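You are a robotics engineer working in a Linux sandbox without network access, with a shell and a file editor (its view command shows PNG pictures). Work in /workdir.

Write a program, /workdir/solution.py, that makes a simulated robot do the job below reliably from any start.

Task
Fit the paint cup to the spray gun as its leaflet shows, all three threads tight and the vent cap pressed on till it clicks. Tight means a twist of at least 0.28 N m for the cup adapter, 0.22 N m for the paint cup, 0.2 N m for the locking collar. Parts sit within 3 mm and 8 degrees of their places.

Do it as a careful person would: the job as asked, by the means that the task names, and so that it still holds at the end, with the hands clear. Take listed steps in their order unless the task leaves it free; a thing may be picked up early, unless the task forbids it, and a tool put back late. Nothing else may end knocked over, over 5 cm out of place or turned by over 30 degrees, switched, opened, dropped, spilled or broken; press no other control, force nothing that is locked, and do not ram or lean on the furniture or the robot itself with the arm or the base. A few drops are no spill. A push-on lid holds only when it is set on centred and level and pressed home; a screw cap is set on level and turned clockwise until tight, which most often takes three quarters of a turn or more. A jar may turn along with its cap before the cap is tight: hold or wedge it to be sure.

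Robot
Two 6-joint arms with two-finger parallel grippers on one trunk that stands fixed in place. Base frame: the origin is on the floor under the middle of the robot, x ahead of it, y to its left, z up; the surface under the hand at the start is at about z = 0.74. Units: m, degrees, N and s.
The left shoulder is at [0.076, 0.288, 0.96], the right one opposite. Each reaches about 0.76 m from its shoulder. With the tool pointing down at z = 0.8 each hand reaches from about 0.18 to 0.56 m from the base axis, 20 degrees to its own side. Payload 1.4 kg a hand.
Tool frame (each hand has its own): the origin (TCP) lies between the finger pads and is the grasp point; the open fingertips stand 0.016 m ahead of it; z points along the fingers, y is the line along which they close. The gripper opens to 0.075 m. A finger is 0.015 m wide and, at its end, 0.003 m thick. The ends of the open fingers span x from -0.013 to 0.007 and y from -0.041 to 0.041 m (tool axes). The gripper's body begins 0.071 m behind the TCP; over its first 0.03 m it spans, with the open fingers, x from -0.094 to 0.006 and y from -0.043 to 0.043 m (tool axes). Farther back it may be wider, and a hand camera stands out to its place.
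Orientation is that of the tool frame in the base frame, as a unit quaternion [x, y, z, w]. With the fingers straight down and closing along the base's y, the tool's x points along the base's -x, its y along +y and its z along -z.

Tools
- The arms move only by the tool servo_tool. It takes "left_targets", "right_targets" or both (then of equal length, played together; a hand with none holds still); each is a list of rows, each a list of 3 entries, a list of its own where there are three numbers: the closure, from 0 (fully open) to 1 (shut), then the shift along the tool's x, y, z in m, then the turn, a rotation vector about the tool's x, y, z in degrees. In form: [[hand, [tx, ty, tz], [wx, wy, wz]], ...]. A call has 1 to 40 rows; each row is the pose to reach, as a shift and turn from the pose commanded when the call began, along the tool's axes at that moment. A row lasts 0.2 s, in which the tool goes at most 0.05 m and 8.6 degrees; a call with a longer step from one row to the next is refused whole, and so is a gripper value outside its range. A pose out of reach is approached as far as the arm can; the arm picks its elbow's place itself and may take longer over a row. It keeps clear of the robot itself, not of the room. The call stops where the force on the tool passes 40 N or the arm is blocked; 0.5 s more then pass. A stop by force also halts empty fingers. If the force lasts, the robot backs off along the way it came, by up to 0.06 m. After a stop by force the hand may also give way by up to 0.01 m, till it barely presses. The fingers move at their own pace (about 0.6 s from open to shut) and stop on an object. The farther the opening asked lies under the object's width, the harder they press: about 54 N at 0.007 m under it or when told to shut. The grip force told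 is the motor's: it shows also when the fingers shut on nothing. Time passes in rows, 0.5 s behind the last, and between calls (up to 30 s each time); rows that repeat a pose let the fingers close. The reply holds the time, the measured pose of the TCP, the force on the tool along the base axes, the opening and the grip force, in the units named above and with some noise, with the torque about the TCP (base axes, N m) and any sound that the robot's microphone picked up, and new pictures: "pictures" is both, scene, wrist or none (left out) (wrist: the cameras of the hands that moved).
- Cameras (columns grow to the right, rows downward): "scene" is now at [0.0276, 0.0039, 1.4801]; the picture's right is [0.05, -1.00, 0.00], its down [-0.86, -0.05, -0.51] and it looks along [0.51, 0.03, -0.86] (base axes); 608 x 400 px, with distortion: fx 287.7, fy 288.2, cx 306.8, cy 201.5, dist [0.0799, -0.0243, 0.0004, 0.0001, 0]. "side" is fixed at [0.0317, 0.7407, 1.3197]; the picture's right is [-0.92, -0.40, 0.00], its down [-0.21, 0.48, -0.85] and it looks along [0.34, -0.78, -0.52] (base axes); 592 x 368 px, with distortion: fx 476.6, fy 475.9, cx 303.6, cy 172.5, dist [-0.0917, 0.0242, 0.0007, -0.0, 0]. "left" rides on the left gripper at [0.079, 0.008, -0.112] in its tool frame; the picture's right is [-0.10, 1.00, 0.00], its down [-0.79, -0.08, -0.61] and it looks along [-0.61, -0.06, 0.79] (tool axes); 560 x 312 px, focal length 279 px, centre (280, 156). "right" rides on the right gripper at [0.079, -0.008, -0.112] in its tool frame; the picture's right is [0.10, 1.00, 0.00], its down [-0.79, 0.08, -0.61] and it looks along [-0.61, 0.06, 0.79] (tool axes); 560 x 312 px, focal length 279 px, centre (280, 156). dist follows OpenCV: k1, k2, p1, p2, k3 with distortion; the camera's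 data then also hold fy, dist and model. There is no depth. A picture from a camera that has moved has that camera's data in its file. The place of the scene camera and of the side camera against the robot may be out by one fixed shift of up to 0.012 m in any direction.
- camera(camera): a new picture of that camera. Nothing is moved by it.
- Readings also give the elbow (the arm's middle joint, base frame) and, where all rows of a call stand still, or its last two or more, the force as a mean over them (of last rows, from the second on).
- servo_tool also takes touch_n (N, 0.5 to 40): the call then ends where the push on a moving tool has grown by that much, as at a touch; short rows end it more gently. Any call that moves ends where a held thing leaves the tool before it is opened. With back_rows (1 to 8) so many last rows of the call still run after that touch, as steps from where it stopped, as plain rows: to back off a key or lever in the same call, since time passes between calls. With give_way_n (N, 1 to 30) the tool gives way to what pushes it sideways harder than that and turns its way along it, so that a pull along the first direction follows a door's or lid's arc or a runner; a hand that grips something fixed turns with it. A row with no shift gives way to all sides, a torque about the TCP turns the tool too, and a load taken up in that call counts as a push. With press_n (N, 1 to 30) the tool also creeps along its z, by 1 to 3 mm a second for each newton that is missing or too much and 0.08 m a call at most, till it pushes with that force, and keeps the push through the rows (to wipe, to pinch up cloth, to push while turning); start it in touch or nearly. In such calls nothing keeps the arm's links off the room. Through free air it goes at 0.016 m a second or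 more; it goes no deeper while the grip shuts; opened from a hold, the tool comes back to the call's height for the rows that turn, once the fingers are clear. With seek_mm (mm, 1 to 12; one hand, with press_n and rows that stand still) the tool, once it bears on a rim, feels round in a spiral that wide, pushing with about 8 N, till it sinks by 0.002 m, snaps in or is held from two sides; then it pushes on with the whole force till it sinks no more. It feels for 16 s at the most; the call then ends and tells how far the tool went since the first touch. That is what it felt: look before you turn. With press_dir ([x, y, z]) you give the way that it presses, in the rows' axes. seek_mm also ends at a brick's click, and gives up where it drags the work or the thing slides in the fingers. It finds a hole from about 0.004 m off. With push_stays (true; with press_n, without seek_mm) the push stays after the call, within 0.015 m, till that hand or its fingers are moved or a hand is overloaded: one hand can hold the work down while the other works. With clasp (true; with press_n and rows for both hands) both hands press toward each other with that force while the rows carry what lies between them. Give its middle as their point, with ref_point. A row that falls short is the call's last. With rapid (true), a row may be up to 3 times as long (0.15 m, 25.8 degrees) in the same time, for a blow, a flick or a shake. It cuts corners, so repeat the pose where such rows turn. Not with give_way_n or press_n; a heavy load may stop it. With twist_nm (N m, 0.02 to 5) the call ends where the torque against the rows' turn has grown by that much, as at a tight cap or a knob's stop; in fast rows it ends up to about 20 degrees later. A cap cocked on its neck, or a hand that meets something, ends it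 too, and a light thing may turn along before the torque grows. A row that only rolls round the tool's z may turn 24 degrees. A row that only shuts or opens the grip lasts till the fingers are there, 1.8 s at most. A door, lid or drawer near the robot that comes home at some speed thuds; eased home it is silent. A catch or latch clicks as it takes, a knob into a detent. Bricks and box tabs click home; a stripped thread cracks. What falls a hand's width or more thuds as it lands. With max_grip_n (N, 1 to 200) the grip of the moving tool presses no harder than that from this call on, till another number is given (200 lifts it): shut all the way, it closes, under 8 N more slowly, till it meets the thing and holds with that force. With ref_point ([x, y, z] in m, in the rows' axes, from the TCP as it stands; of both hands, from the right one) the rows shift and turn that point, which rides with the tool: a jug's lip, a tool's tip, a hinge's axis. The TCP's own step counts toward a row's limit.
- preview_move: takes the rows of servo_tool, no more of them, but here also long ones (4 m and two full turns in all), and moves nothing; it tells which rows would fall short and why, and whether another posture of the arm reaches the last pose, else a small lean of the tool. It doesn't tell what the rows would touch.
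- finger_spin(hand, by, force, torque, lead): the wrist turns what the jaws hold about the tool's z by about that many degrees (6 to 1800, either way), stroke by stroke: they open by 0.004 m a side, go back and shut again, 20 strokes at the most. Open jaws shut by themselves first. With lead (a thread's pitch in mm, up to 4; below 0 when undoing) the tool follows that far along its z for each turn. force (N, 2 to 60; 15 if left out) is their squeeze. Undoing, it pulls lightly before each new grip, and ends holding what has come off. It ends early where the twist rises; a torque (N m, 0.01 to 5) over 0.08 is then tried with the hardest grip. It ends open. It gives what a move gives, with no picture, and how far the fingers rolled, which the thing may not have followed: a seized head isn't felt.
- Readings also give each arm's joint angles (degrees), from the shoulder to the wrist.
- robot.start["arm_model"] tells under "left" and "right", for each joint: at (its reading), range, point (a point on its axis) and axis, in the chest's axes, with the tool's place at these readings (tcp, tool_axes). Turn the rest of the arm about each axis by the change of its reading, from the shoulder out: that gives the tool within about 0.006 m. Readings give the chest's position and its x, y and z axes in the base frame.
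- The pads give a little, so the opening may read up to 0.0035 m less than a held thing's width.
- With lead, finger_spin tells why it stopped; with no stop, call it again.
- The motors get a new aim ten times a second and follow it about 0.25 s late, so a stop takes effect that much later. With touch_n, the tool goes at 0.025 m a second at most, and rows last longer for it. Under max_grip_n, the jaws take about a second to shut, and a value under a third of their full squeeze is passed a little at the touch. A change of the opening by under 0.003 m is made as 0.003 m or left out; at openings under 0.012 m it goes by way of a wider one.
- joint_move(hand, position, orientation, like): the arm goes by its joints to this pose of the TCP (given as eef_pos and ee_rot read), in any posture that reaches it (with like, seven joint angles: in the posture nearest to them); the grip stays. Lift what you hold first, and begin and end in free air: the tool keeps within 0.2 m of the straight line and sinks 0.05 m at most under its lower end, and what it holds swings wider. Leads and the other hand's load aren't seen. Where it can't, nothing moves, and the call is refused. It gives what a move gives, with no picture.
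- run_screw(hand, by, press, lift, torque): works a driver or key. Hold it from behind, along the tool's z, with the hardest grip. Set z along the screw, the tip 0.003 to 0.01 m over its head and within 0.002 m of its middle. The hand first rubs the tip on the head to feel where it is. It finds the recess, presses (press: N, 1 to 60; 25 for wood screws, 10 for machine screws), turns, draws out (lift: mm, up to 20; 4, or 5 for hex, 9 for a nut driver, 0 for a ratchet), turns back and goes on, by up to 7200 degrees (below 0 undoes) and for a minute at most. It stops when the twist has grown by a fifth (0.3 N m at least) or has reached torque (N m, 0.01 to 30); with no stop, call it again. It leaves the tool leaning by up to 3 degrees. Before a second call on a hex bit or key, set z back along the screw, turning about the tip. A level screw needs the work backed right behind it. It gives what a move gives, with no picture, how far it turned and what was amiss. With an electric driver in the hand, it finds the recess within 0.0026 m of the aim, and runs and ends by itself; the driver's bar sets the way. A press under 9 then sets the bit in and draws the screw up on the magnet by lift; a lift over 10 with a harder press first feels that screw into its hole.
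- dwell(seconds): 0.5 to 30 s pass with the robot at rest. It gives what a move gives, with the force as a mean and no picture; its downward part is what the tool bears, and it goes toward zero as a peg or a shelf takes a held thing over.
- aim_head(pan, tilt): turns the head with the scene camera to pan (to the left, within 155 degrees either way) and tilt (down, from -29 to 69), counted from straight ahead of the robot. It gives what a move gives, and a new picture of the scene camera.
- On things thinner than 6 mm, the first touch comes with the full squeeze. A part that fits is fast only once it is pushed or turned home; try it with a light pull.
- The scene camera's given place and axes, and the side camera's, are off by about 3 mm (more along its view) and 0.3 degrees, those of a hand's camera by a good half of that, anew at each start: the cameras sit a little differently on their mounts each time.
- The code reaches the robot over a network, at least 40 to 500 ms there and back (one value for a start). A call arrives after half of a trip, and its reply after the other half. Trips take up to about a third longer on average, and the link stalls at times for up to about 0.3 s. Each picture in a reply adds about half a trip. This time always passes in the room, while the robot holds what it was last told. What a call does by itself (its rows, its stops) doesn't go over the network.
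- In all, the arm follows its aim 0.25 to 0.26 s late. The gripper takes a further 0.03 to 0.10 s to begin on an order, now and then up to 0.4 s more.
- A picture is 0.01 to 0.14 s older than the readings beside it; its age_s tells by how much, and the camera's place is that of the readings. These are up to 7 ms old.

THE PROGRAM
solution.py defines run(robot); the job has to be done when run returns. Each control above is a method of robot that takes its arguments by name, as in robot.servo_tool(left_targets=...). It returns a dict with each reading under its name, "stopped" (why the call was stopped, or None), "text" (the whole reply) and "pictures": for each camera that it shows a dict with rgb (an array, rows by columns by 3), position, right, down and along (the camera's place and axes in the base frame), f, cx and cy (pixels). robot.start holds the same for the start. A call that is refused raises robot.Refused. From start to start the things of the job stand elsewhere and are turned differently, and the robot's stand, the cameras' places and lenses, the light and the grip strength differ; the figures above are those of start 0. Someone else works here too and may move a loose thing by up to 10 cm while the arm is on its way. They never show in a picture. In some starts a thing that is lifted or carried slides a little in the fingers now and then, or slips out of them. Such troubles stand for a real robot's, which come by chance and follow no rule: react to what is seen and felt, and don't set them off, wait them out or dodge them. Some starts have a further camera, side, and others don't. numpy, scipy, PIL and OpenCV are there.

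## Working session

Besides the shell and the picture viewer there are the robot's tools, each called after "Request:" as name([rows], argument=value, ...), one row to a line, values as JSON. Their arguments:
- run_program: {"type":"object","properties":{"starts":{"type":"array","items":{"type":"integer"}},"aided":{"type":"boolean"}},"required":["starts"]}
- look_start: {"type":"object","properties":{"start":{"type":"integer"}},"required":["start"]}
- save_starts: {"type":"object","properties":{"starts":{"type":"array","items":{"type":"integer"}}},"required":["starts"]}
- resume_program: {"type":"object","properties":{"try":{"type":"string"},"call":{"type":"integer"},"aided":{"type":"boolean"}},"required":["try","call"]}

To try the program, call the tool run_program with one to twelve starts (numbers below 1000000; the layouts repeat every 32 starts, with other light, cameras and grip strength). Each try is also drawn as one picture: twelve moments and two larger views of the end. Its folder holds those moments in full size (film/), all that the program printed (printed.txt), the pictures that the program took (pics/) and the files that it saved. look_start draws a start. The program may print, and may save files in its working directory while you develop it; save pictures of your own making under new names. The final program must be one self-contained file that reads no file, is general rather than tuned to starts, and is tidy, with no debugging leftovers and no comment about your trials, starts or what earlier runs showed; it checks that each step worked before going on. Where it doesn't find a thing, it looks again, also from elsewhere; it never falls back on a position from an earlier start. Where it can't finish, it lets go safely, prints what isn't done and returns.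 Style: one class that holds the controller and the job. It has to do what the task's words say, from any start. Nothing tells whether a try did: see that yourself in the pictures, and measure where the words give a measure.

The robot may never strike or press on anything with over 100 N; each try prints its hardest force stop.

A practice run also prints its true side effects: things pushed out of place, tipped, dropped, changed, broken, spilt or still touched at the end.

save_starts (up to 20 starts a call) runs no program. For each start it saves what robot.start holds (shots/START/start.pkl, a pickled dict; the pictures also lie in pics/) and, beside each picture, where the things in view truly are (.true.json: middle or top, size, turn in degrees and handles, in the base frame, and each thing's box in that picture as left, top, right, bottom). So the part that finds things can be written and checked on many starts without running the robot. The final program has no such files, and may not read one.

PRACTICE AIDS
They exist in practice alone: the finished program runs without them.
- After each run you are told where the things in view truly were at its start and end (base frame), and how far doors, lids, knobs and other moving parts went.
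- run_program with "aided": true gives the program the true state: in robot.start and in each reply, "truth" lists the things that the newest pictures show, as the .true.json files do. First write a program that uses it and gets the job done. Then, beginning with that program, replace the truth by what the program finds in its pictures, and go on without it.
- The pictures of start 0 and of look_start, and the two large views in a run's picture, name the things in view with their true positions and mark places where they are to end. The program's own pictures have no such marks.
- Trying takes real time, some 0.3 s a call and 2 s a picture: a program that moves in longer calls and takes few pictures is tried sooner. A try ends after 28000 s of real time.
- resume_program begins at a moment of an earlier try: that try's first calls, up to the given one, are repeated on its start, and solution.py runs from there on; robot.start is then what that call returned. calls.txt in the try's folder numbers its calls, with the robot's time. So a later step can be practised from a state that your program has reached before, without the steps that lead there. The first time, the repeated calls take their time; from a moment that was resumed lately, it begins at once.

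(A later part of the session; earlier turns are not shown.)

```bash
cd /workdir; ls; wc -l geo.py vis.py slf.py parts.py det.py job.py devj.py full.py; cat b.sh build.sh
```

```text
__pycache__
b.sh
ba.py
build.sh
c1.py
cal.py
d0.py
d1.py
d10.py
d11.py
d12.py
d13.py
d2.py
d3.py
d4.py
d5.py
d6.py
d7.py
d8.py
d9.py
det.py
dev.py
devj.py
dv.py
ex1.py
ex10.py
ex2.py
ex3.py
ex4.py
ex5.py
ex6.py
ex7.py
ex8.py
ex9.py
fd.py
fitk.py
full.py
geo.py
job.py
k1.py
kin.py
lg.sh
lib.py
m1.py
m2.py
m3.py
m4.py
m5.py
old
parts.py
pics
prof.py
pv.py
q1.py
q2.py
runs
shots
slf.py
sm.sh
solution.py
start0
t1.py
t10.py
t11.py
t12.py
t2.py
t3.py
t4.py
t5.py
t6.py
t7.py
t8.py
t9.py
tcal.py
tmp
tools.py
vis.py
   167 geo.py
   350 vis.py
   113 slf.py
    68 parts.py
   193 det.py
   957 job.py
   107 devj.py
     3 full.py
  1958 total
#!/bin/bash
cd /workdir; ./build.sh geo.py vis.py slf.py parts.py $( [ -f det.py ] && echo det.py ) job.py devj.py "$@"
#!/bin/bash
# usage: build.sh a.py b.py ... -> solution.py
cat "$@" | grep -v '^from \(kin\|cal\|lib\|vis\|tools\|geo\|job\|parts\|world\|det\|slf\|devj\) import' > /workdir/solution.py
python3 -m py_compile /workdir/solution.py
```

```bash
cd /workdir; sed -n 1,420p job.py
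```

```text
from det import *

# ---------------------------------------------------------------- the job
CAMERA_PLACE = np.array([0.079, 0.0, -0.112])
PUSHING_TIP = np.array([0.004, 0.0, 0.016])
SLIM = 0.8
CARRY_GRIP, SPIN_GRIP, FIRM_GRIP, FULL_GRIP = 25, 14, 35, 200
PICK_PLAY, RELEASE_PLAY, TIGHT_PLAY = 0.02, 0.012, 0.009
STIFFNESS = np.array([80.0, 80, 80, 10, 10, 10])
BEARINGS = np.arange(0, 360, 10.0)
SURVEY = [(0.30, 0.38, 0.90, -10, 0, 0), (0.40, 0.33, 0.92, -60, 15, 15), (0.40, 0.22, 0.96, 5, 25, -15),
          (0.40, 0.10, 0.97, -45, 25, -10), (0.33, 0.0, 0.97, 20, 20, 0), (0.24, 0.08, 0.95, -10, 0, 20),
          (0.24, 0.2, 0.89, -50, 5, -15), (0.29, 0.25, 0.87, 15, -5, 10)]
PLAINEST_FIRST = ["locking collar", "cup lid", "paint strainer", "sealing ring", "vent cap", "cup adapter",
                  "plug filter", "cup liner", "paint cup"]


def readings(reply, hand):
    """An arm's joint angles, TCP and tool axes as a reply tells them."""
    return (np.radians(reply[hand + "_joint angles"])[JOINTS], np.array(reply[hand + "_eef_pos"]),
            Rotation.from_quat(reply[hand + "_ee_rot"]).as_matrix())


def carried(thing, place, axes):
    """A body given in tool axes, in the base frame."""
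    return body(thing.shape, place + axes @ thing.origin, axes @ thing.axis)


def in_tool(thing, place, axes):
    return body(thing.shape, (thing.origin - place) @ axes, thing.axis @ axes)


def poses_round(thing, bearing, pitch, level):
    """Tool poses that pinch a body at a level, from bearings round its axis."""
    axes = np.column_stack([*across(thing.axis), thing.axis]) @ pointing(bearing, pitch)
    return thing.origin + np.multiply.outer(level, thing.axis) - axes @ PINCH, axes


def shortfall(value, enough):
    return np.maximum(1 - value / enough, 0)


class Setback(Exception):
    """A step went wrong and has to be taken up again."""


class NoWay(Setback):
    """No way was found to make a move."""


class SprayGunJob:
    """Drives both arms through the leaflet's steps, checking each one in the hand cameras."""

    def __init__(self, robot):
        self.robot, self.reply = robot, robot.start
        self.errors = {hand: np.zeros(len(ERROR_SPREAD)) for hand in SIDE}
        self.aim = {hand: self.read_pose(hand) for hand in SIDE}
        self.closure = dict.fromkeys(SIDE, 0.0)
        self.held = dict.fromkeys(SIDE)
        self.loose, self.stack, self.blocks = {}, [], []
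        self.table, self.board, self.clicked = TABLE_HEIGHT, None, False
        self.last_grip, self.shunned = None, []
        self.random = np.random.default_rng(0)

    # ------------------------------------------------------------ readings and pictures

    def call(self, control, **arguments):
        self.reply = getattr(self.robot, control)(**arguments)
        self.clicked |= bool(re.search("heard:.*(snap|click)", self.reply["text"]))
        return self.reply

    def read_pose(self, hand):
        return readings(self.reply, hand)[1:]

    def width(self, hand):
        return self.reply[hand + "_grip_width"]

    def pose(self, hand, reply=None):
        q, place, axes = readings(reply or self.reply, hand)
        return corrected(SIDE[hand], q, self.errors[hand], place, axes)

    def joints(self, hand):
        return self.solve(hand, *self.pose(hand))

    def in_hand(self, hand):
        return carried(self.held[hand].thing, *self.pose(hand))

    def look(self, hand):
        """A picture from a hand's camera, taken with the arm at rest."""
        return self.view(hand, self.call("servo_tool", pictures="wrist", **self.rows(hand, [self.aim[hand]])))

    def view(self, hand, reply):
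        picture = reply["pictures"][hand]
        axes = Rotation.from_matrix(np.c_[picture["right"], picture["down"], picture["along"]]).as_matrix()
        view = Record(camera=hand, q=readings(reply, hand)[0], read_eye=np.array(picture["position"]), read_axes=axes,
                      focal=picture["f"], centre=np.array([picture["cx"], picture["cy"]]) - 0.5, slack=0.0007,
                      rgb=picture["rgb"], image=cv2.GaussianBlur(picture["rgb"].astype(np.float32), (0, 0), 0.6),
                      hands=[(*self.pose(one, reply), reply[one + "_grip_width"]) for one in SIDE],
                      blocks=self.blocks, maps={})
        place_camera(view, self.errors[hand])
        return view

    # ------------------------------------------------------------ where the arms can be

    def solve(self, hand, place, axes):
        return inverse(SIDE[hand], place - arm_shift(SIDE[hand], self.errors[hand]), axes)

    def slack(self, hand, q):
        """How far (degrees) the joints are from their ends, from a stretched elbow and from a wrist's flip."""
        read = q - self.errors[hand][:6]
        ends = np.degrees(np.minimum(read - JOINT_LOW, JOINT_HIGH - read)) - [0, 0, 0, 1.5, 20, 0]
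        return np.minimum(ends.min(-1), np.degrees(q[..., 2]) - 24)

    def obstacles(self, but=None):
        return [thing for name, thing in self.loose.items() if name != but] + self.stack

    def room_distance(self, points, things):
        """Distance of points from the table, the fixed things and these bodies."""
        shape, points = points.shape[:-1], points.reshape(-1, 3)
        nearest = points[:, 2] - self.table
        for block in self.blocks:
            nearest = np.minimum(nearest, box_distance(block, points))
        for thing in things:
            offset = points - middle(thing)
            near = np.einsum("ni,ni->n", offset, offset) < (thing.shape.reach + 0.08) ** 2
            nearest[near] = np.minimum(nearest[near], distance(thing, points[near]))
        return nearest.reshape(shape)

    def balls(self, hand, q, width):
        return arm_balls(SIDE[hand], q, width) + arm_shift(SIDE[hand], self.errors[hand])

    def body_clearance(self, hand, q, width, other=True):
        """Room left between an arm and the robot's trunk, its own upper arm and the other arm."""
        balls, joints = arm_balls(SIDE[hand], q - self.errors[hand][:6], width), forward(SIDE[hand], q)[2]
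        trunk = np.linalg.norm(np.maximum(balls[..., ::2] - [0.166, 0.89], 0), axis=-1)
        shoulder, elbow = joints[..., None, 1, :], joints[..., None, 2, :]
        own = np.minimum(segment_distance(arm_base(SIDE[hand]) - 0.1 * UP, arm_base(SIDE[hand]), balls) - 0.065,
                         segment_distance(shoulder, elbow, balls) - 0.05)
        own[..., len(HAND_BALLS):] = 1
        nearest = (np.minimum(trunk, own) - BALL_RADII).min(-1)
        if other:
            far = arm_balls(SIDE[OTHER[hand]], readings(self.reply, OTHER[hand])[0], self.width(OTHER[hand]))
            some = np.r_[0:len(HAND_BALLS) - 8:4, len(HAND_BALLS) - 8:len(BALL_RADII)]
            gaps = np.linalg.norm(balls[..., some, None, :] - far[some], axis=-1) - BALL_RADII[some]
            nearest = np.minimum(nearest, (gaps.min(-1) - BALL_RADII[some]).min(-1) - 0.05)
        return nearest

    def clearance(self, hand, q, width):
        """Room left round an arm, and round what it carries, at these joint angles (any batch)."""
        nearest = (self.room_distance(self.balls(hand, q, width), self.obstacles()) - BALL_RADII).min(-1)
        if self.held[hand]:
            place, axes = forward(SIDE[hand], q)[:2]
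            place = place + arm_shift(SIDE[hand], self.errors[hand])
            points = place[..., None, :] + rim_points(self.held[hand].thing) @ np.swapaxes(axes, -1, -2)
            nearest = np.minimum(nearest, self.room_distance(points, self.obstacles()).min(-1))
        return np.minimum(nearest, self.body_clearance(hand, q, width) + 0.01)

    # ------------------------------------------------------------ moving

    def to_read(self, hand, q):
        """The pose that the readings show when the joints truly stand at q."""
        read = q - joint_errors(SIDE[hand], q, self.errors[hand])
        return forward(SIDE[hand], q - joint_errors(SIDE[hand], read, self.errors[hand]))[:2]

    def rows(self, hand, poses):
        (place, axes), turn, rows = self.aim[hand], np.zeros(3), []
        for p, a in poses:
            short = log(axes.T @ a)
            turn = min(short, short - 2 * np.pi * unit(short), key=lambda way: np.linalg.norm(way - turn))
            rows.append([self.closure[hand], ((p - place) @ axes).tolist(), np.degrees(turn).tolist()])
        return {hand + "_targets": rows}

    def play(self, hand, poses, **options):
        """Send poses, as the readings tell them, as rows; returns why the call stopped, or None."""
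        for start in range(0, len(poses), 40):
            batch = poses[start:start + 40]
            reply = self.call("servo_tool", **self.rows(hand, batch), **options)
            stopped = reply["stopped"] or ("out of reach" if "short by" in reply["text"] else None)
            self.aim[hand] = self.read_pose(hand) if stopped else batch[-1]
            if f"({OTHER[hand]} hand)" in (stopped or ""):
                self.aim[OTHER[hand]] = self.read_pose(OTHER[hand])
            self.check_holds()
            if stopped:
                return stopped
        return None

    def check_holds(self):
        for hand, held in self.held.items():
            if held and self.width(hand) < 2 * held.radius - 0.006:
                self.loose[held.name] = posed(held.thing.shape, self.pose(hand)[0], UP, self.board)
                self.held[hand] = None
                raise Setback(f"the {held.name} slipped out of the fingers")

    def slide(self, hand, shift, turn=np.zeros(3), pivot=None, step=0.02, rest=0, **options):
        """Move the tool from its present aim by a shift and a turn about a pivot, in the true base frame."""
        place, axes = self.pose(hand)
        pivot = place if pivot is None else pivot
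        sweep = np.linalg.norm(shift) + np.linalg.norm(np.cross(turn, place - pivot))
        count = int(max(1, np.ceil(sweep / step), np.ceil(np.degrees(np.linalg.norm(turn)) / 8)))
        turns = rot(np.outer(np.arange(count + 1) / count, turn))
        places = pivot + np.outer(np.arange(count + 1) / count, shift) + turns @ (place - pivot)
        (p0, a0), *reads = [self.to_read(hand, q) for q in self.solve(hand, places, turns @ axes)]
        aim_place, aim_axes = self.aim[hand]
        poses = [(aim_place + p - p0, a @ a0.T @ aim_axes) for p, a in reads]
        return self.play(hand, poses + poses[-1:] * rest, **options)

    def slide_to(self, hand, place, axes, **options):
        here, now = self.pose(hand)
        return self.slide(hand, place - here, log(axes @ now.T), **options)

    def settle(self, hand, place, axes, within=0.001):
        for _ in range(3):
            here, now = self.pose(hand)
            if np.linalg.norm(place - here) < within and np.linalg.norm(log(axes @ now.T)) < 0.02:
                return
            self.slide_to(hand, place, axes, rest=1)

    def approach(self, hand, place, axes):
        """Cover the last stretch to a pose, slowly at the end."""
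        self.slide_to(hand, place + 0.15 * (self.pose(hand)[0] - place), axes, step=0.012, rest=1)
        self.settle(hand, place, axes)
        if np.linalg.norm(self.pose(hand)[0] - place) > 0.005:
            raise Setback(f"the {hand} hand did not get to its place")

    def route(self, hand, goal, width):
        """The shortest smooth joint path found that keeps clear of everything, or None."""
        start, t = inverse(SIDE[hand], *self.aim[hand]), np.linspace(0, 1, 21)[:, None]
        start = start + joint_errors(SIDE[hand], start, self.errors[hand]) if start[2] else self.joints(hand)
        ends = self.clearance(hand, np.array([start, goal]), width)
        line, lift = start + t * (goal - start), np.radians([0, -25, 0, 0, 0, 0])
        for spread in (0, 0.3, 0.6, 1.0, 1.0, 1.5, 1.5, 2.0, 2.0):
            bends = spread * (lift * self.random.random((40 if spread else 1, 2, 1, 1)) + self.random.normal(
                0, np.radians([20, 15, 25, 20, 12, 12]), (40 if spread else 1, 2, 1, 6)))
            paths = line + 3 * t * (1 - t) * ((1 - t) * bends[:, 0] + t * bends[:, 1])
            paths = paths[self.slack(hand, paths).min(1) > min(2, self.slack(hand, line[::20]).min() - 0.1)]
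            lengths = np.linalg.norm(np.diff(paths, axis=1) * [3, 3, 2, 1, 1, 0.7], axis=2).sum(1)
            for path in paths[np.argsort(lengths)]:
                gone = np.r_[0, np.linalg.norm(np.diff(forward(SIDE[hand], path)[0], axis=0), axis=1).cumsum()]
                needed = np.minimum(ends[0] + 0.15 * gone, ends[1] + 0.15 * (gone[-1] - gone)) - 0.002
                if (self.clearance(hand, path, width) > np.minimum(needed, 0.02)).all():
                    return path
        return None

    def travel(self, hand, place, axes):
        """Go to a pose through free air."""
        width = self.width(hand) if self.held[hand] else OPEN * (1 - self.closure[hand])
        for _ in range(3):
            path = self.route(hand, self.solve(hand, place, axes), width)
            if path is None:
                break
            poses = self.paced(hand, path)
            short = re.search(r"short: row ([\d ]+)", self.preview(self.rows(hand, poses[::-1][::len(poses) // 40 + 1][::-1])))
            if short and int(short[1].split()[-1]) > 2:
                continue
            if re.search("force|outside", self.play(hand, poses) or ""):
                raise Setback(f"the {hand} arm met something on its way")
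            here, now = self.pose(hand)
            if np.linalg.norm(here - place) < 0.03 and np.linalg.norm(log(axes @ now.T)) < 0.17:
                return
            self.aim[hand] = self.read_pose(hand)
        raise NoWay(f"the {hand} arm found no clear way")

    def preview(self, rows):
        return self.robot.preview_move(**rows)["text"]

    def paced(self, hand, path):
        """A joint path as poses a row apart, with a soft start and end."""
        places, frames = forward(SIDE[hand], path)[:2]
        rows = np.maximum(np.linalg.norm(np.diff(places, axis=0), axis=1) / 0.04,
                          np.linalg.norm(log(frames[1:] @ np.swapaxes(frames[:-1], 1, 2)), axis=1) / 0.125)
        done = np.r_[0, rows.cumsum()]
        marks = np.r_[np.linspace(0, max(done[-1] - 0.5, 0), int(done[-1]) + 2)[:-1] + min(0.3, done[-1]),
                      max(done[-1] - 0.3, 0), done[-1]]
        poses = [self.to_read(hand, np.array([np.interp(mark, done, joint) for joint in path.T]))
                 for mark in np.sort(marks)]
        return self.lead_in(hand, poses[0]) + poses

    def lead_in(self, hand, pose):
        """Rows from the present aim toward a pose, where that is more than one row away."""
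        place, axes = self.aim[hand]
        shift, turn = pose[0] - place, log(pose[1] @ axes.T)
        count = int(max(np.linalg.norm(shift) / 0.04, np.linalg.norm(turn) / 0.125)) + 1
        return [(place + shift * i / count, rot(turn * i / count) @ axes) for i in range(1, count)]

    def lean_on(self, hand, place, axes, forces, point):
        """Stay at a true tool pose while pushing with one force after another at a point given in tool axes."""
        q = self.solve(hand, place, axes)
        tcp, _, joints, hinges = forward(SIDE[hand], q)
        levers = np.cross(hinges, tcp + axes @ point - joints)
        poses = [self.to_read(hand, q + levers @ force / STIFFNESS) for force in forces]
        return self.play(hand, self.lead_in(hand, poses[0]) + poses)

    def relax(self, hand):
        """Stop pushing, by aiming at where the tool is."""
        self.play(hand, self.lead_in(hand, self.read_pose(hand)) + [self.read_pose(hand)])

    def set_opening(self, hand, width, force=None):
        self.closure[hand] = float(np.clip(1 - width / OPEN, 0, 1))
        self.play(hand, [self.aim[hand]], **({"max_grip_n": force} if force else {}))

    def let_go(self, hand, radius):
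        """Open the fingers just clear of a part, which then counts as loose where it is."""
        self.relax(hand)
        if self.held[hand]:
            self.loose[self.held[hand].name], self.held[hand] = self.in_hand(hand), None
        self.set_opening(hand, 2 * radius + RELEASE_PLAY)

    def way_out(self, hand, place, axes, width, gap=0.035):
        """The shift, up or back along the fingers, that takes a hand most clearly away from a pose."""
        shifts = gap * unit(np.array([UP, UP - axes[:, 2], -axes[:, 2]]))
        places = place + np.linspace(0.2, 1, 5)[:, None, None] * shifts
        q = self.solve(hand, places, np.broadcast_to(axes, (5, 3, 3, 3)))
        room = self.clearance(hand, q, width)
        merit = np.minimum(room.min(0), 0.004) + 0.1 * np.minimum(room[-1], 0.02) - (self.slack(hand, q).min(0) < 1)
        return shifts[np.argmax(merit - [0, 1e-5, 2e-5])]

    def withdraw(self, hand):
        return self.slide(hand, self.way_out(hand, *self.pose(hand), self.width(hand), 0.04), step=0.012)

    def park(self, hand):
        place = np.array([0.29, 0.33 * SIDE[hand], 0.98])
        if np.linalg.norm(self.pose(hand)[0] - place) > 0.025:
            self.closure[hand] = self.closure[hand] if self.held[hand] else SLIM
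            self.travel(hand, place, pointing(0, 10))

    # ------------------------------------------------------------ looking

    def face(self, hand, target, span, elevation, avoid=()):
        """Turn a camera on a point from about this far and this high (degrees), across other bearings."""
        yaw, tilt, away, sideways, ahead = combinations(np.arange(-120, 121, 12), np.arange(0, 81, 10),
                                                        span * np.array([1, 1.25, 1.6]), [-0.4, 0, 0.4], [0.35, 0.5])
        axes = pointing(yaw, tilt)
        rays = np.einsum("nij,nj->ni", axes, unit(np.c_[-ahead, sideways, np.ones(len(yaw))]))
        places = target - away[:, None] * rays - axes @ CAMERA_PLACE
        q = self.solve(hand, places, axes)
        cost = (np.abs(np.degrees(np.arcsin(-rays[:, 2])) - elevation) / 20 + 2 * away / span + np.abs(sideways)
                + 0.25 * np.linalg.norm(q - self.joints(hand), axis=1) - ahead + 4 * shortfall(q[:, 2], 0.95))
        for bearing in avoid:
            cost += 3 * (unit(rays * [1, 1, 0]) @ bearing) ** 2
        order = np.argsort(cost)
        order = order[((self.slack(hand, q) > 6) & (places[:, 2] > self.table + 0.09))[order]]
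        far = self.balls(OTHER[hand], self.joints(OTHER[hand]), self.width(OTHER[hand]))
        between = [thing for thing in self.obstacles() if np.linalg.norm((middle(thing) - target)[:2]) > 0.02]
        self.closure[hand] = 0.0
        for start in range(0, len(order), 40):
            batch = order[start:start + 40]
            sight = target - np.linspace(0.04, away[batch], 16, axis=1)[..., None] * rays[batch, None]
            behind = np.linalg.norm(sight[:, 1:, None] - far, axis=-1) - BALL_RADII
            good = ((self.clearance(hand, q[batch], OPEN) > 0.02) & (behind.min((1, 2)) > 0.012)
                    & (self.room_distance(sight, between).min(1) > 0.008))
            for i in batch[good][:3]:
                with suppress(NoWay):
                    return self.travel(hand, places[i], axes[i])
        raise NoWay(f"the {hand} hand found nowhere to look from")

    def look_round(self, hand, target, span, elevation, count=2):
        """Views of a point from different sides."""
        views, bearings = [], []
        for _ in range(count):
            self.face(hand, target, span, elevation, bearings)
            views.append(self.look(hand))
            bearings.append(unit((target - views[-1].eye) * [1, 1, 0]))
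        return views

    def look_down_on(self, target, span, count=2):
        """Views of a place on the table with the nearer hand, or else the other one; none if neither can."""
        for hand in sorted(SIDE, key=lambda hand: -SIDE[hand] * target[1]):
            with suppress(NoWay):
                self.park(OTHER[hand])
                return self.look_round(hand, target, span, 48, count)
        return []

    def survey(self):
        """Look at the table from all round, work out what the readings are out by, and find the gun."""
        shots = []
        for hand in SIDE:
            self.park(hand)
        for shift in ((0, 0, 0), (0.03, -0.02, 0.04), (-0.03, 0.02, 0.07)):
            for hand, side in SIDE.items():
                for x, y, z, yaw, tilt, roll in SURVEY:
                    with suppress(NoWay):
                        self.travel(hand, np.add([x, y * side, z], shift), pointing(yaw * side, tilt, roll * side))
                        shots.append((self.look(hand), self.reply))
                self.park(hand)
            self.errors, points = calibrate([view for view, _ in shots])
            views = [self.view(view.camera, reply) for view, reply in shots]
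            inlet, support = find_inlet(views)
            self.note("inlet", inlet, support, len(points))
            if len(points) > 150 and support > 0.25:
                self.map_room(inlet, find_heading(views, inlet), points)
                return views
        raise Setback("the spray gun was not found")

    def map_room(self, inlet, heading, points):
        """Put in the board, the leaflet, the robot's trunk, the gun in its stand and a fence at each side."""
        axes, foot = about(2, heading), inlet.origin - INLET_OVER_BOARD * UP
        self.stack, self.table = [inlet, body(SPIGOT, inlet.origin, inlet.axis)], foot[2] - BOARD_THICKNESS
        self.board = box((*BOARD_LOW, -0.05), (*BOARD_HIGH, 0), foot, axes)
        self.blocks += [self.board, find_leaflet(points, foot), box((-0.4, -0.4, 0), (0.145, 0.4, 0.882)),
                        *(box(low, high, foot, axes) for low, high in np.array(GUN_BOXES + FENCES) / 1000)]

    # ------------------------------------------------------------ finding the parts

    def spot(self, name, views, near=None):
        """Note a part's best pose in these views, anywhere or near a place; returns how sure that is."""
        shape, others = PARTS[name].shape, self.obstacles(but=name)
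        spots = likely_spots(shape, views, self.blocks, others) if near is None else [near]
        thing, before = find_part(shape, spots, views, self.board, others), self.loose.pop(name, None)
        self.note("spot", name, thing, views, near is not None)
        if thing is None or thing.score < POSSIBLE:
            return 0.0
        head = before.axis if before else unit(thing.origin - self.board.centre)
        if shape.two_way and thing.axis @ (UP + 0.5 * head) < 0:
            thing.origin, thing.axis = thing.origin + shape.high * thing.axis, -thing.axis
        self.loose[name] = thing
        return thing.score

    def locate(self, name):
        """Measure a loose part from close by, and return the views; where it isn't found, search ever wider."""
        inlet, wide = self.stack[0].origin, []
```

```bash
cd /workdir; sed -n 420,700p job.py
```

```text
        inlet, wide = self.stack[0].origin, []
        last = [middle(self.loose[name])] if name in self.loose else []
        sweep = [inlet + (x, y, -0.09) for y in (0.3, 0.1, -0.1, -0.3) for x in (-0.1, 0.1)]
        for enough, targets, span, count in ((LIKELY, last, 0.28, 3), (0.3, sweep, 0.3, 1), (0.26, sweep, 0.22, 2),
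                                             (POSSIBLE, [], 0, 0)):
            if name in self.loose:
                place = middle(self.loose[name])
                close = self.look_down_on(place, 0.19)
                if self.spot(name, close, place) > enough:
                    return close
                wide += close
            for target in targets:
                wide += self.look_down_on(target, span, count)
            if targets:
                self.spot(name, wide)
        raise Setback(f"the {name} was not found")

    def gone(self, views):
        """The loose parts that these views should show, and don't."""
        names = []
        for name, thing in self.loose.items():
            near, copy = best_views(thing, views, 2), body(thing.shape, thing.origin, thing.axis)
            edges = [seen_outline(thing, view, self.obstacles(but=name)) for view in near]
            near = [view for view, edge in zip(near, edges) if len(edge.points) > max(30, 0.7 * edge.whole)]
            if near and (score := search([copy], near, 0.008, self.obstacles(but=name))) < POSSIBLE:
                names.append(name)
            if near: self.note("gone", name, score)
        return names

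    def take_stock(self, views):
        unsure = [name for name in PLAINEST_FIRST if self.spot(name, views) < SURE]
        for name in unsure:
            with suppress(Setback):
                self.locate(name)

    # ------------------------------------------------------------ planning grips

    def seat(self, name, rise=0.0):
        """Where a part belongs on the gun, or so far over that."""
        inlet = self.stack[0]
        return body(PARTS[name].shape, inlet.origin + (PARTS[name].seat + rise) * inlet.axis, inlet.axis)

    def obstacles_at(self, name):
        """What will stand on the gun and on the table when it is a part's turn."""
        names, turn = list(PARTS), list(PARTS).index(name)
        return [*self.stack[:2], *map(self.seat, names[:turn]),
                *(self.loose[later] for later in names[turn + 1:] if later in self.loose)]

    def grounded(self, thing):
        """A body, let down or raised onto the ground where it seems to be nearly on that."""
        gap = height_over_ground(thing, self.board)
        return body(thing.shape, thing.origin - gap * (abs(gap) < 0.005) * UP, thing.axis)

    def grip_costs(self, grips, thing, play, things, bearings=BEARINGS):
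        """How awkward it is to hold a body, by hand, grip and bearing; infinite where the arm cannot."""
        row, bearing = combinations(np.arange(len(grips)), bearings)
        places, axes = poses_round(thing, bearing, grips.pitch[row], grips.level[row])
        lean, costs = np.degrees(np.arcsin(np.abs(axes[:, 2, 1]))), np.full((2, len(row)), np.inf)
        for cost, hand in zip(costs, SIDE):
            index = np.flatnonzero((axes[:, 2, 2] < 0.1) & (lean < 60))
            q = self.solve(hand, places[index], axes[index])
            slack = np.minimum(self.slack(hand, q), self.slack(hand, self.solve(hand, places[index] + 0.03 * UP, axes[index])))
            index, q, slack = index[slack > 2], q[slack > 2], slack[slack > 2]
            widths = np.minimum(2 * grips.radius[row[index]] + play, OPEN)
            balls = self.balls(hand, q, widths)
            clear = (balls[..., 2] - BALL_RADII).min(1) > self.table - 0.003
            index, q, slack, balls = index[clear], q[clear], slack[clear], balls[clear]
            gaps, own = self.room_distance(balls, things) - BALL_RADII, self.body_clearance(hand, q, widths[clear], False)
            tips, rest = gaps[:, FINGERTIPS].min(1), gaps[:, ~FINGERTIPS].min(1)
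            cramped = (2 * shortfall(rest, 0.015) + 5 * shortfall(rest, 0.005) + 2 * shortfall(tips, 0.002)
                       + 2 * shortfall(own, 0.012))
            strained = (shortfall(slack, 15) + 2 * shortfall(slack, 5) + lean[index] / 30 + shortfall(40, lean[index] + 1) * 8
                        + 6 * np.maximum(-SIDE[hand] * places[index, 1] - 0.12, 0))
            cost[index] = np.where((tips > -0.003) & (rest > 0.001) & (own > 0.002), cramped + strained, np.inf)
        return costs.reshape(2, len(grips), len(bearings))

    def seating_costs(self, name, grips):
        """How awkward it is to hold a part on and over its seat, by hand, grip and bearing."""
        kit, costs = PARTS[name], np.full((2, len(grips), len(BEARINGS)), np.inf)
        costs[:, grips.seats] = np.maximum(*(self.grip_costs(grips[grips.seats], self.seat(name, rise), RELEASE_PLAY,
                                                             self.obstacles_at(name)) for rise in (0, kit.entry)))
        return costs

    def resting_places(self, name):
        """Poses in which a part could be set down, standing or lying, on roomy spots of the board in easy reach."""
        shape, points, spots = PARTS[name].shape, table_grid(self.table + BOARD_THICKNESS + 0.005), []
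        room = (self.board.half - np.abs((points - self.board.centre) @ self.board.axes))[:, :2].min(1) + 0.015
        for block in self.blocks[1:]:
            room = np.minimum(room, box_distance(block, points))
        for thing in self.obstacles(but=name):
            room = np.minimum(room, np.linalg.norm((points - middle(thing))[:, :2], axis=1) - thing.shape.reach)
        for side in (1, -1, 1, -1):
            reach = np.linalg.norm((points - arm_base(side))[:, :2], axis=1)
            best = np.argmax(np.minimum(room, shape.reach + 0.05) - 0.15 * np.abs(reach - 0.33))
            if room[best] > shape.reach + 0.012:
                spots.append(points[best])
            room[np.linalg.norm(points - points[best], axis=1) < 0.07] = 0
        return [posed(shape, spot, axis, self.board) for spot in spots for axis in (UP, *cone(UP, 90, 8))]

    def plan_grip(self, name, onto_gun):
        """How to pick a part up: to fit it if that can be done at once, else as the first of a few moves
        that leave it where and how it can be fitted from."""
        grips, thing = PARTS[name].grips, self.grounded(self.loose[name])
        wide, narrow = (self.grip_costs(grips, thing, play, self.obstacles(but=name)) for play in (PICK_PLAY, TIGHT_PLAY))
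        frames = poses_round(thing, BEARINGS, grips.pitch[:, None], 0.0)[1]
        picking = np.minimum(wide, narrow + 2.5)
        for failed in self.shunned:
            picking[list(SIDE).index(failed.hand)] += 3 * np.exp(3 * (np.einsum("...ij,ij", frames, failed.axes) - 3))
        firmness, seating = 3 * shortfall(grips.contact, 0.014), self.seating_costs(name, grips)
        fitting = seating.min(2) + shortfall(np.isfinite(seating).sum(2), 10) + np.abs(grips.pitch) / 60
        total, goal = picking.min(2) + firmness + fitting, None
        if not (onto_gun and np.isfinite(total).any()):
            places = self.resting_places(name)
            if not places:
                raise NoWay(f"there is no room to set the {name} down")
            handling = np.array([self.grip_costs(grips, place, PICK_PLAY, self.obstacles_at(name)).min(2)
                                 for place in places])
            leaving = handling + np.array([4 if place.axis[2] > 0.5 else 7 for place in places])[:, None, None]
            onward = fitting
            for _ in range(3):
                through = leaving + (handling + firmness + onward).min((1, 2))[:, None, None]
                onward = np.minimum(fitting, through.min(0))
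            total = picking.min(2) + firmness + through.min(0)
            goal = places[through.reshape(len(places), -1)[:, total.argmin()].argmin()]
        if not np.isfinite(total).any():
            raise NoWay(f"neither hand can get at the {name}")
        arm, row = np.unravel_index(total.argmin(), total.shape)
        best = arm, row, picking[arm, row].argmin()
        self.last_grip = Record(name=name, hand=list(SIDE)[arm], way=grips[row:row + 1], radius=grips.radius[row],
                                axes=frames[best[1:]], goal=goal,
                                play=PICK_PLAY if wide[best] < narrow[best] + 2.5 else TIGHT_PLAY)
        self.note("plan", self.last_grip, total.min(), picking[best])
        return self.last_grip

    def plan_turning(self, name):
        """The grip that turns a part on the gun best, with its first bearing and how far it can go clockwise."""
        grips, bearings = PARTS[name].grips, np.arange(0, 360, 5.0)
        grips = grips[grips.seats & (grips.pitch >= 0) & (grips.pitch <= 70)]
        free = np.isfinite(self.grip_costs(grips, self.seat(name), RELEASE_PLAY, self.obstacles_at(name), bearings))
        arcs = 5.0 * np.cumprod([np.roll(free, steps, axis=2) for steps in range(41)], axis=0)[1:].sum(0)
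        merit = 2 * np.log(arcs + 1e-3) - (grips.pitch / 20 + 2 * shortfall(grips.contact, 0.016) - grips.level)[:, None]
        arm, row, first = np.unravel_index(merit.argmax(), merit.shape)
        return Record(name=name, hand=list(SIDE)[arm], pitch=grips.pitch[row], level=grips.level[row],
                      radius=grips.radius[row], first=bearings[first], arc=arcs[arm, row, first])

    # ------------------------------------------------------------ picking up and setting down

    def sight(self, hand, things, others, views, lean):
        """Place bodies anew in a hand's own picture; earlier views help to tell how far away they are."""
        own = self.look(hand)
        score = search(things, [own], 0.006, others)
        for view in views:
            view.slack = 0.002
        own.slack, seen = 0.0002, group(things, 0.003, lean)
        fit([seen], [own, *views], (4, 3, 2, 2, 1.5), others)
        self.note("sight", score, seen, [own, *views])
        return score > POSSIBLE

    def grasp(self, grip, views):
        """Pinch a loose part."""
        hand, thing, way = grip.hand, self.loose[grip.name], grip.way[0]
        opening = min(OPEN, 2 * grip.radius + PICK_PLAY)
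        place = self.grounded(thing).origin + way.level * thing.axis - grip.axes @ PINCH
        self.park(OTHER[hand])
        self.closure[hand] = 1 - opening / OPEN
        self.travel(hand, place + self.way_out(hand, place, grip.axes, opening, 0.03), grip.axes)
        planned = thing.axis
        if not self.sight(hand, [thing], self.obstacles(but=grip.name), views, 2):
            raise Setback(f"the {grip.name} is no longer where it was")
        axes = rot(swing(planned, thing.axis)) @ grip.axes
        self.approach(hand, thing.origin + way.level * thing.axis - axes @ PINCH, axes)
        self.set_opening(hand, 0, CARRY_GRIP)
        self.show(hand, "shut")
        if abs(self.width(hand) - 2 * grip.radius + 0.001) > 0.004:
            self.set_opening(hand, opening)
            raise Setback(f"the fingers missed the {grip.name}")
        grip.thing = in_tool(self.loose.pop(grip.name), *self.pose(hand))
        grip.thing.origin[1], grip.thing.axis = 0, unit(grip.thing.axis * [1, 0, 1])
        self.held[hand] = grip

    def check_grip(self, hand):
        """Measure in a hand's own picture whether what it holds has slid or turned; returns that view."""
        own, (place, axes), tried = self.look(hand), self.pose(hand), []
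        for degrees in (0, -8, 8, -16, 16, -24, 24):
            thing = self.in_hand(hand)
            displace([thing], 0, rot(np.radians(degrees) * axes[:, 1]), place + axes @ PINCH)
            tried.append((search([thing], [own], 0.008, self.obstacles()) - 0.003 * abs(degrees), thing))
        self.note("grip", hand, tried)
        self.held[hand].thing = in_tool(max(tried, key=lambda one: one[0])[1], place, axes)
        return own

    def carry(self, hand, goal, costs):
        """Bring the held part to a pose, with the hand at the cheapest bearing that it can get to."""
        thing, way = self.held[hand].thing, self.held[hand].way[0]
        for i in np.argsort(costs)[:min(6, np.isfinite(costs).sum())]:
            axes = poses_round(goal, BEARINGS[i], way.pitch, way.level)[1]
            axes = rot(swing(axes @ thing.axis, goal.axis)) @ axes
            place = goal.origin - axes @ thing.origin
            if self.slack(hand, self.solve(hand, place, axes)) > 1:
                with suppress(NoWay):
                    return self.travel(hand, place, axes)
        raise NoWay(f"the {self.held[hand].name} cannot be carried there")

    def lower(self, hand, down, height, centre=None):
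        """Lower the held part from about this height until it stops following, on a line through a centre."""
        beyond = 0.0
        for _ in range(24):
            before, drop = self.in_hand(hand).origin, float(np.clip(height / 2, 0.003, 0.01))
            aside = np.zeros(3) if centre is None else centre - before - ((centre - before) @ down) * down
            self.slide(hand, drop * down + 0.6 * aside * (np.linalg.norm(aside) > 0.0005), step=0.002)
            sunk = (self.in_hand(hand).origin - before) @ down
            height, beyond = height - sunk, max(0.0, beyond + drop - sunk)
            self.show(hand, f"sink {beyond * 1000:.1f}")
            if beyond > 0.009 or (beyond > 0.004 and self.reply[hand + "_ft_force"] @ down < -3):
                break

    def set_down(self, hand):
        """Set the held part on the board: where that was planned, or else wherever it is easiest."""
        grip, arm = self.held[hand], list(SIDE).index(hand)
        options = [(self.grip_costs(grip.way, goal, PICK_PLAY, self.obstacles())[arm, 0], goal)
                   for goal in ([grip.goal] if grip.goal else self.resting_places(grip.name))]
        grip.goal = None
        self.park(OTHER[hand])
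        for costs, goal in sorted(options, key=lambda one: one[0].min() - 3 * one[1].axis[2]):
            with suppress(NoWay):
                self.carry(hand, body(goal.shape, goal.origin + 0.025 * UP, goal.axis), costs)
                break
        else:
            raise NoWay(f"the {grip.name} cannot be set down")
        own = self.check_grip(hand)
        thing = self.in_hand(hand)
        fit([group([thing], 0.001, 5)], [own], (3, 2, 2, 1.5))
        grip.thing = in_tool(thing, *self.pose(hand))
        self.slide(hand, goal.origin + 0.015 * UP - thing.origin, swing(thing.axis, goal.axis), thing.origin, 0.005)
        self.lower(hand, -UP, 0.012)
        self.let_go(hand, grip.radius)
        self.withdraw(hand)

    def fetch(self, name, onto_gun=True):
        """Find a part and lift it, moving and regripping it first where the hand could not fit it as it lies."""
        for _ in range(5):
            views = self.locate(name)
            for other in set(self.gone(views)) - {name}:
                with suppress(Setback):
                    self.locate(other)
            grip = self.plan_grip(name, onto_gun)
            self.grasp(grip, views)
            self.slide(grip.hand, 0.006 * UP, step=0.003)
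            self.withdraw(grip.hand)
            if grip.goal is None:
                return grip.hand
            self.set_down(grip.hand)
            if not onto_gun:
                return None
        raise Setback(f"the {name} could not be gripped the right way up")

    def clear_the_way(self):
        """Move now the parts that would be out of reach once the cup stands on the gun."""
        for name, kit in PARTS.items():
            if name in self.loose and kit.seat > 0.03:
                costs = self.grip_costs(kit.grips, self.grounded(self.loose[name]), PICK_PLAY, self.obstacles_at(name))
                self.note("later", name, costs.min(), np.isfinite(costs).sum())
                if np.isfinite(costs).sum() < 10:
                    try:
                        self.fetch(name, onto_gun=False)
                    except Setback as setback:
                        self.recover(setback)

    # ------------------------------------------------------------ setting a part on the gun

    def offset(self, name, thing):
        """Where a body's foot is from a part's seat: sideways, and how high; and by how many degrees it leans."""
        seat = self.seat(name)
        off = thing.origin - seat.origin
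        return off - (off @ seat.axis) * seat.axis, off @ seat.axis, degrees_between(thing.axis, seat.axis)

    def headroom(self, name):
        """The height over its seat at which a part clears everything on the gun."""
        inlet = self.stack[0]
        return max((top.origin - inlet.origin) @ inlet.axis + top.shape.high for top in self.stack) - PARTS[name].seat
```

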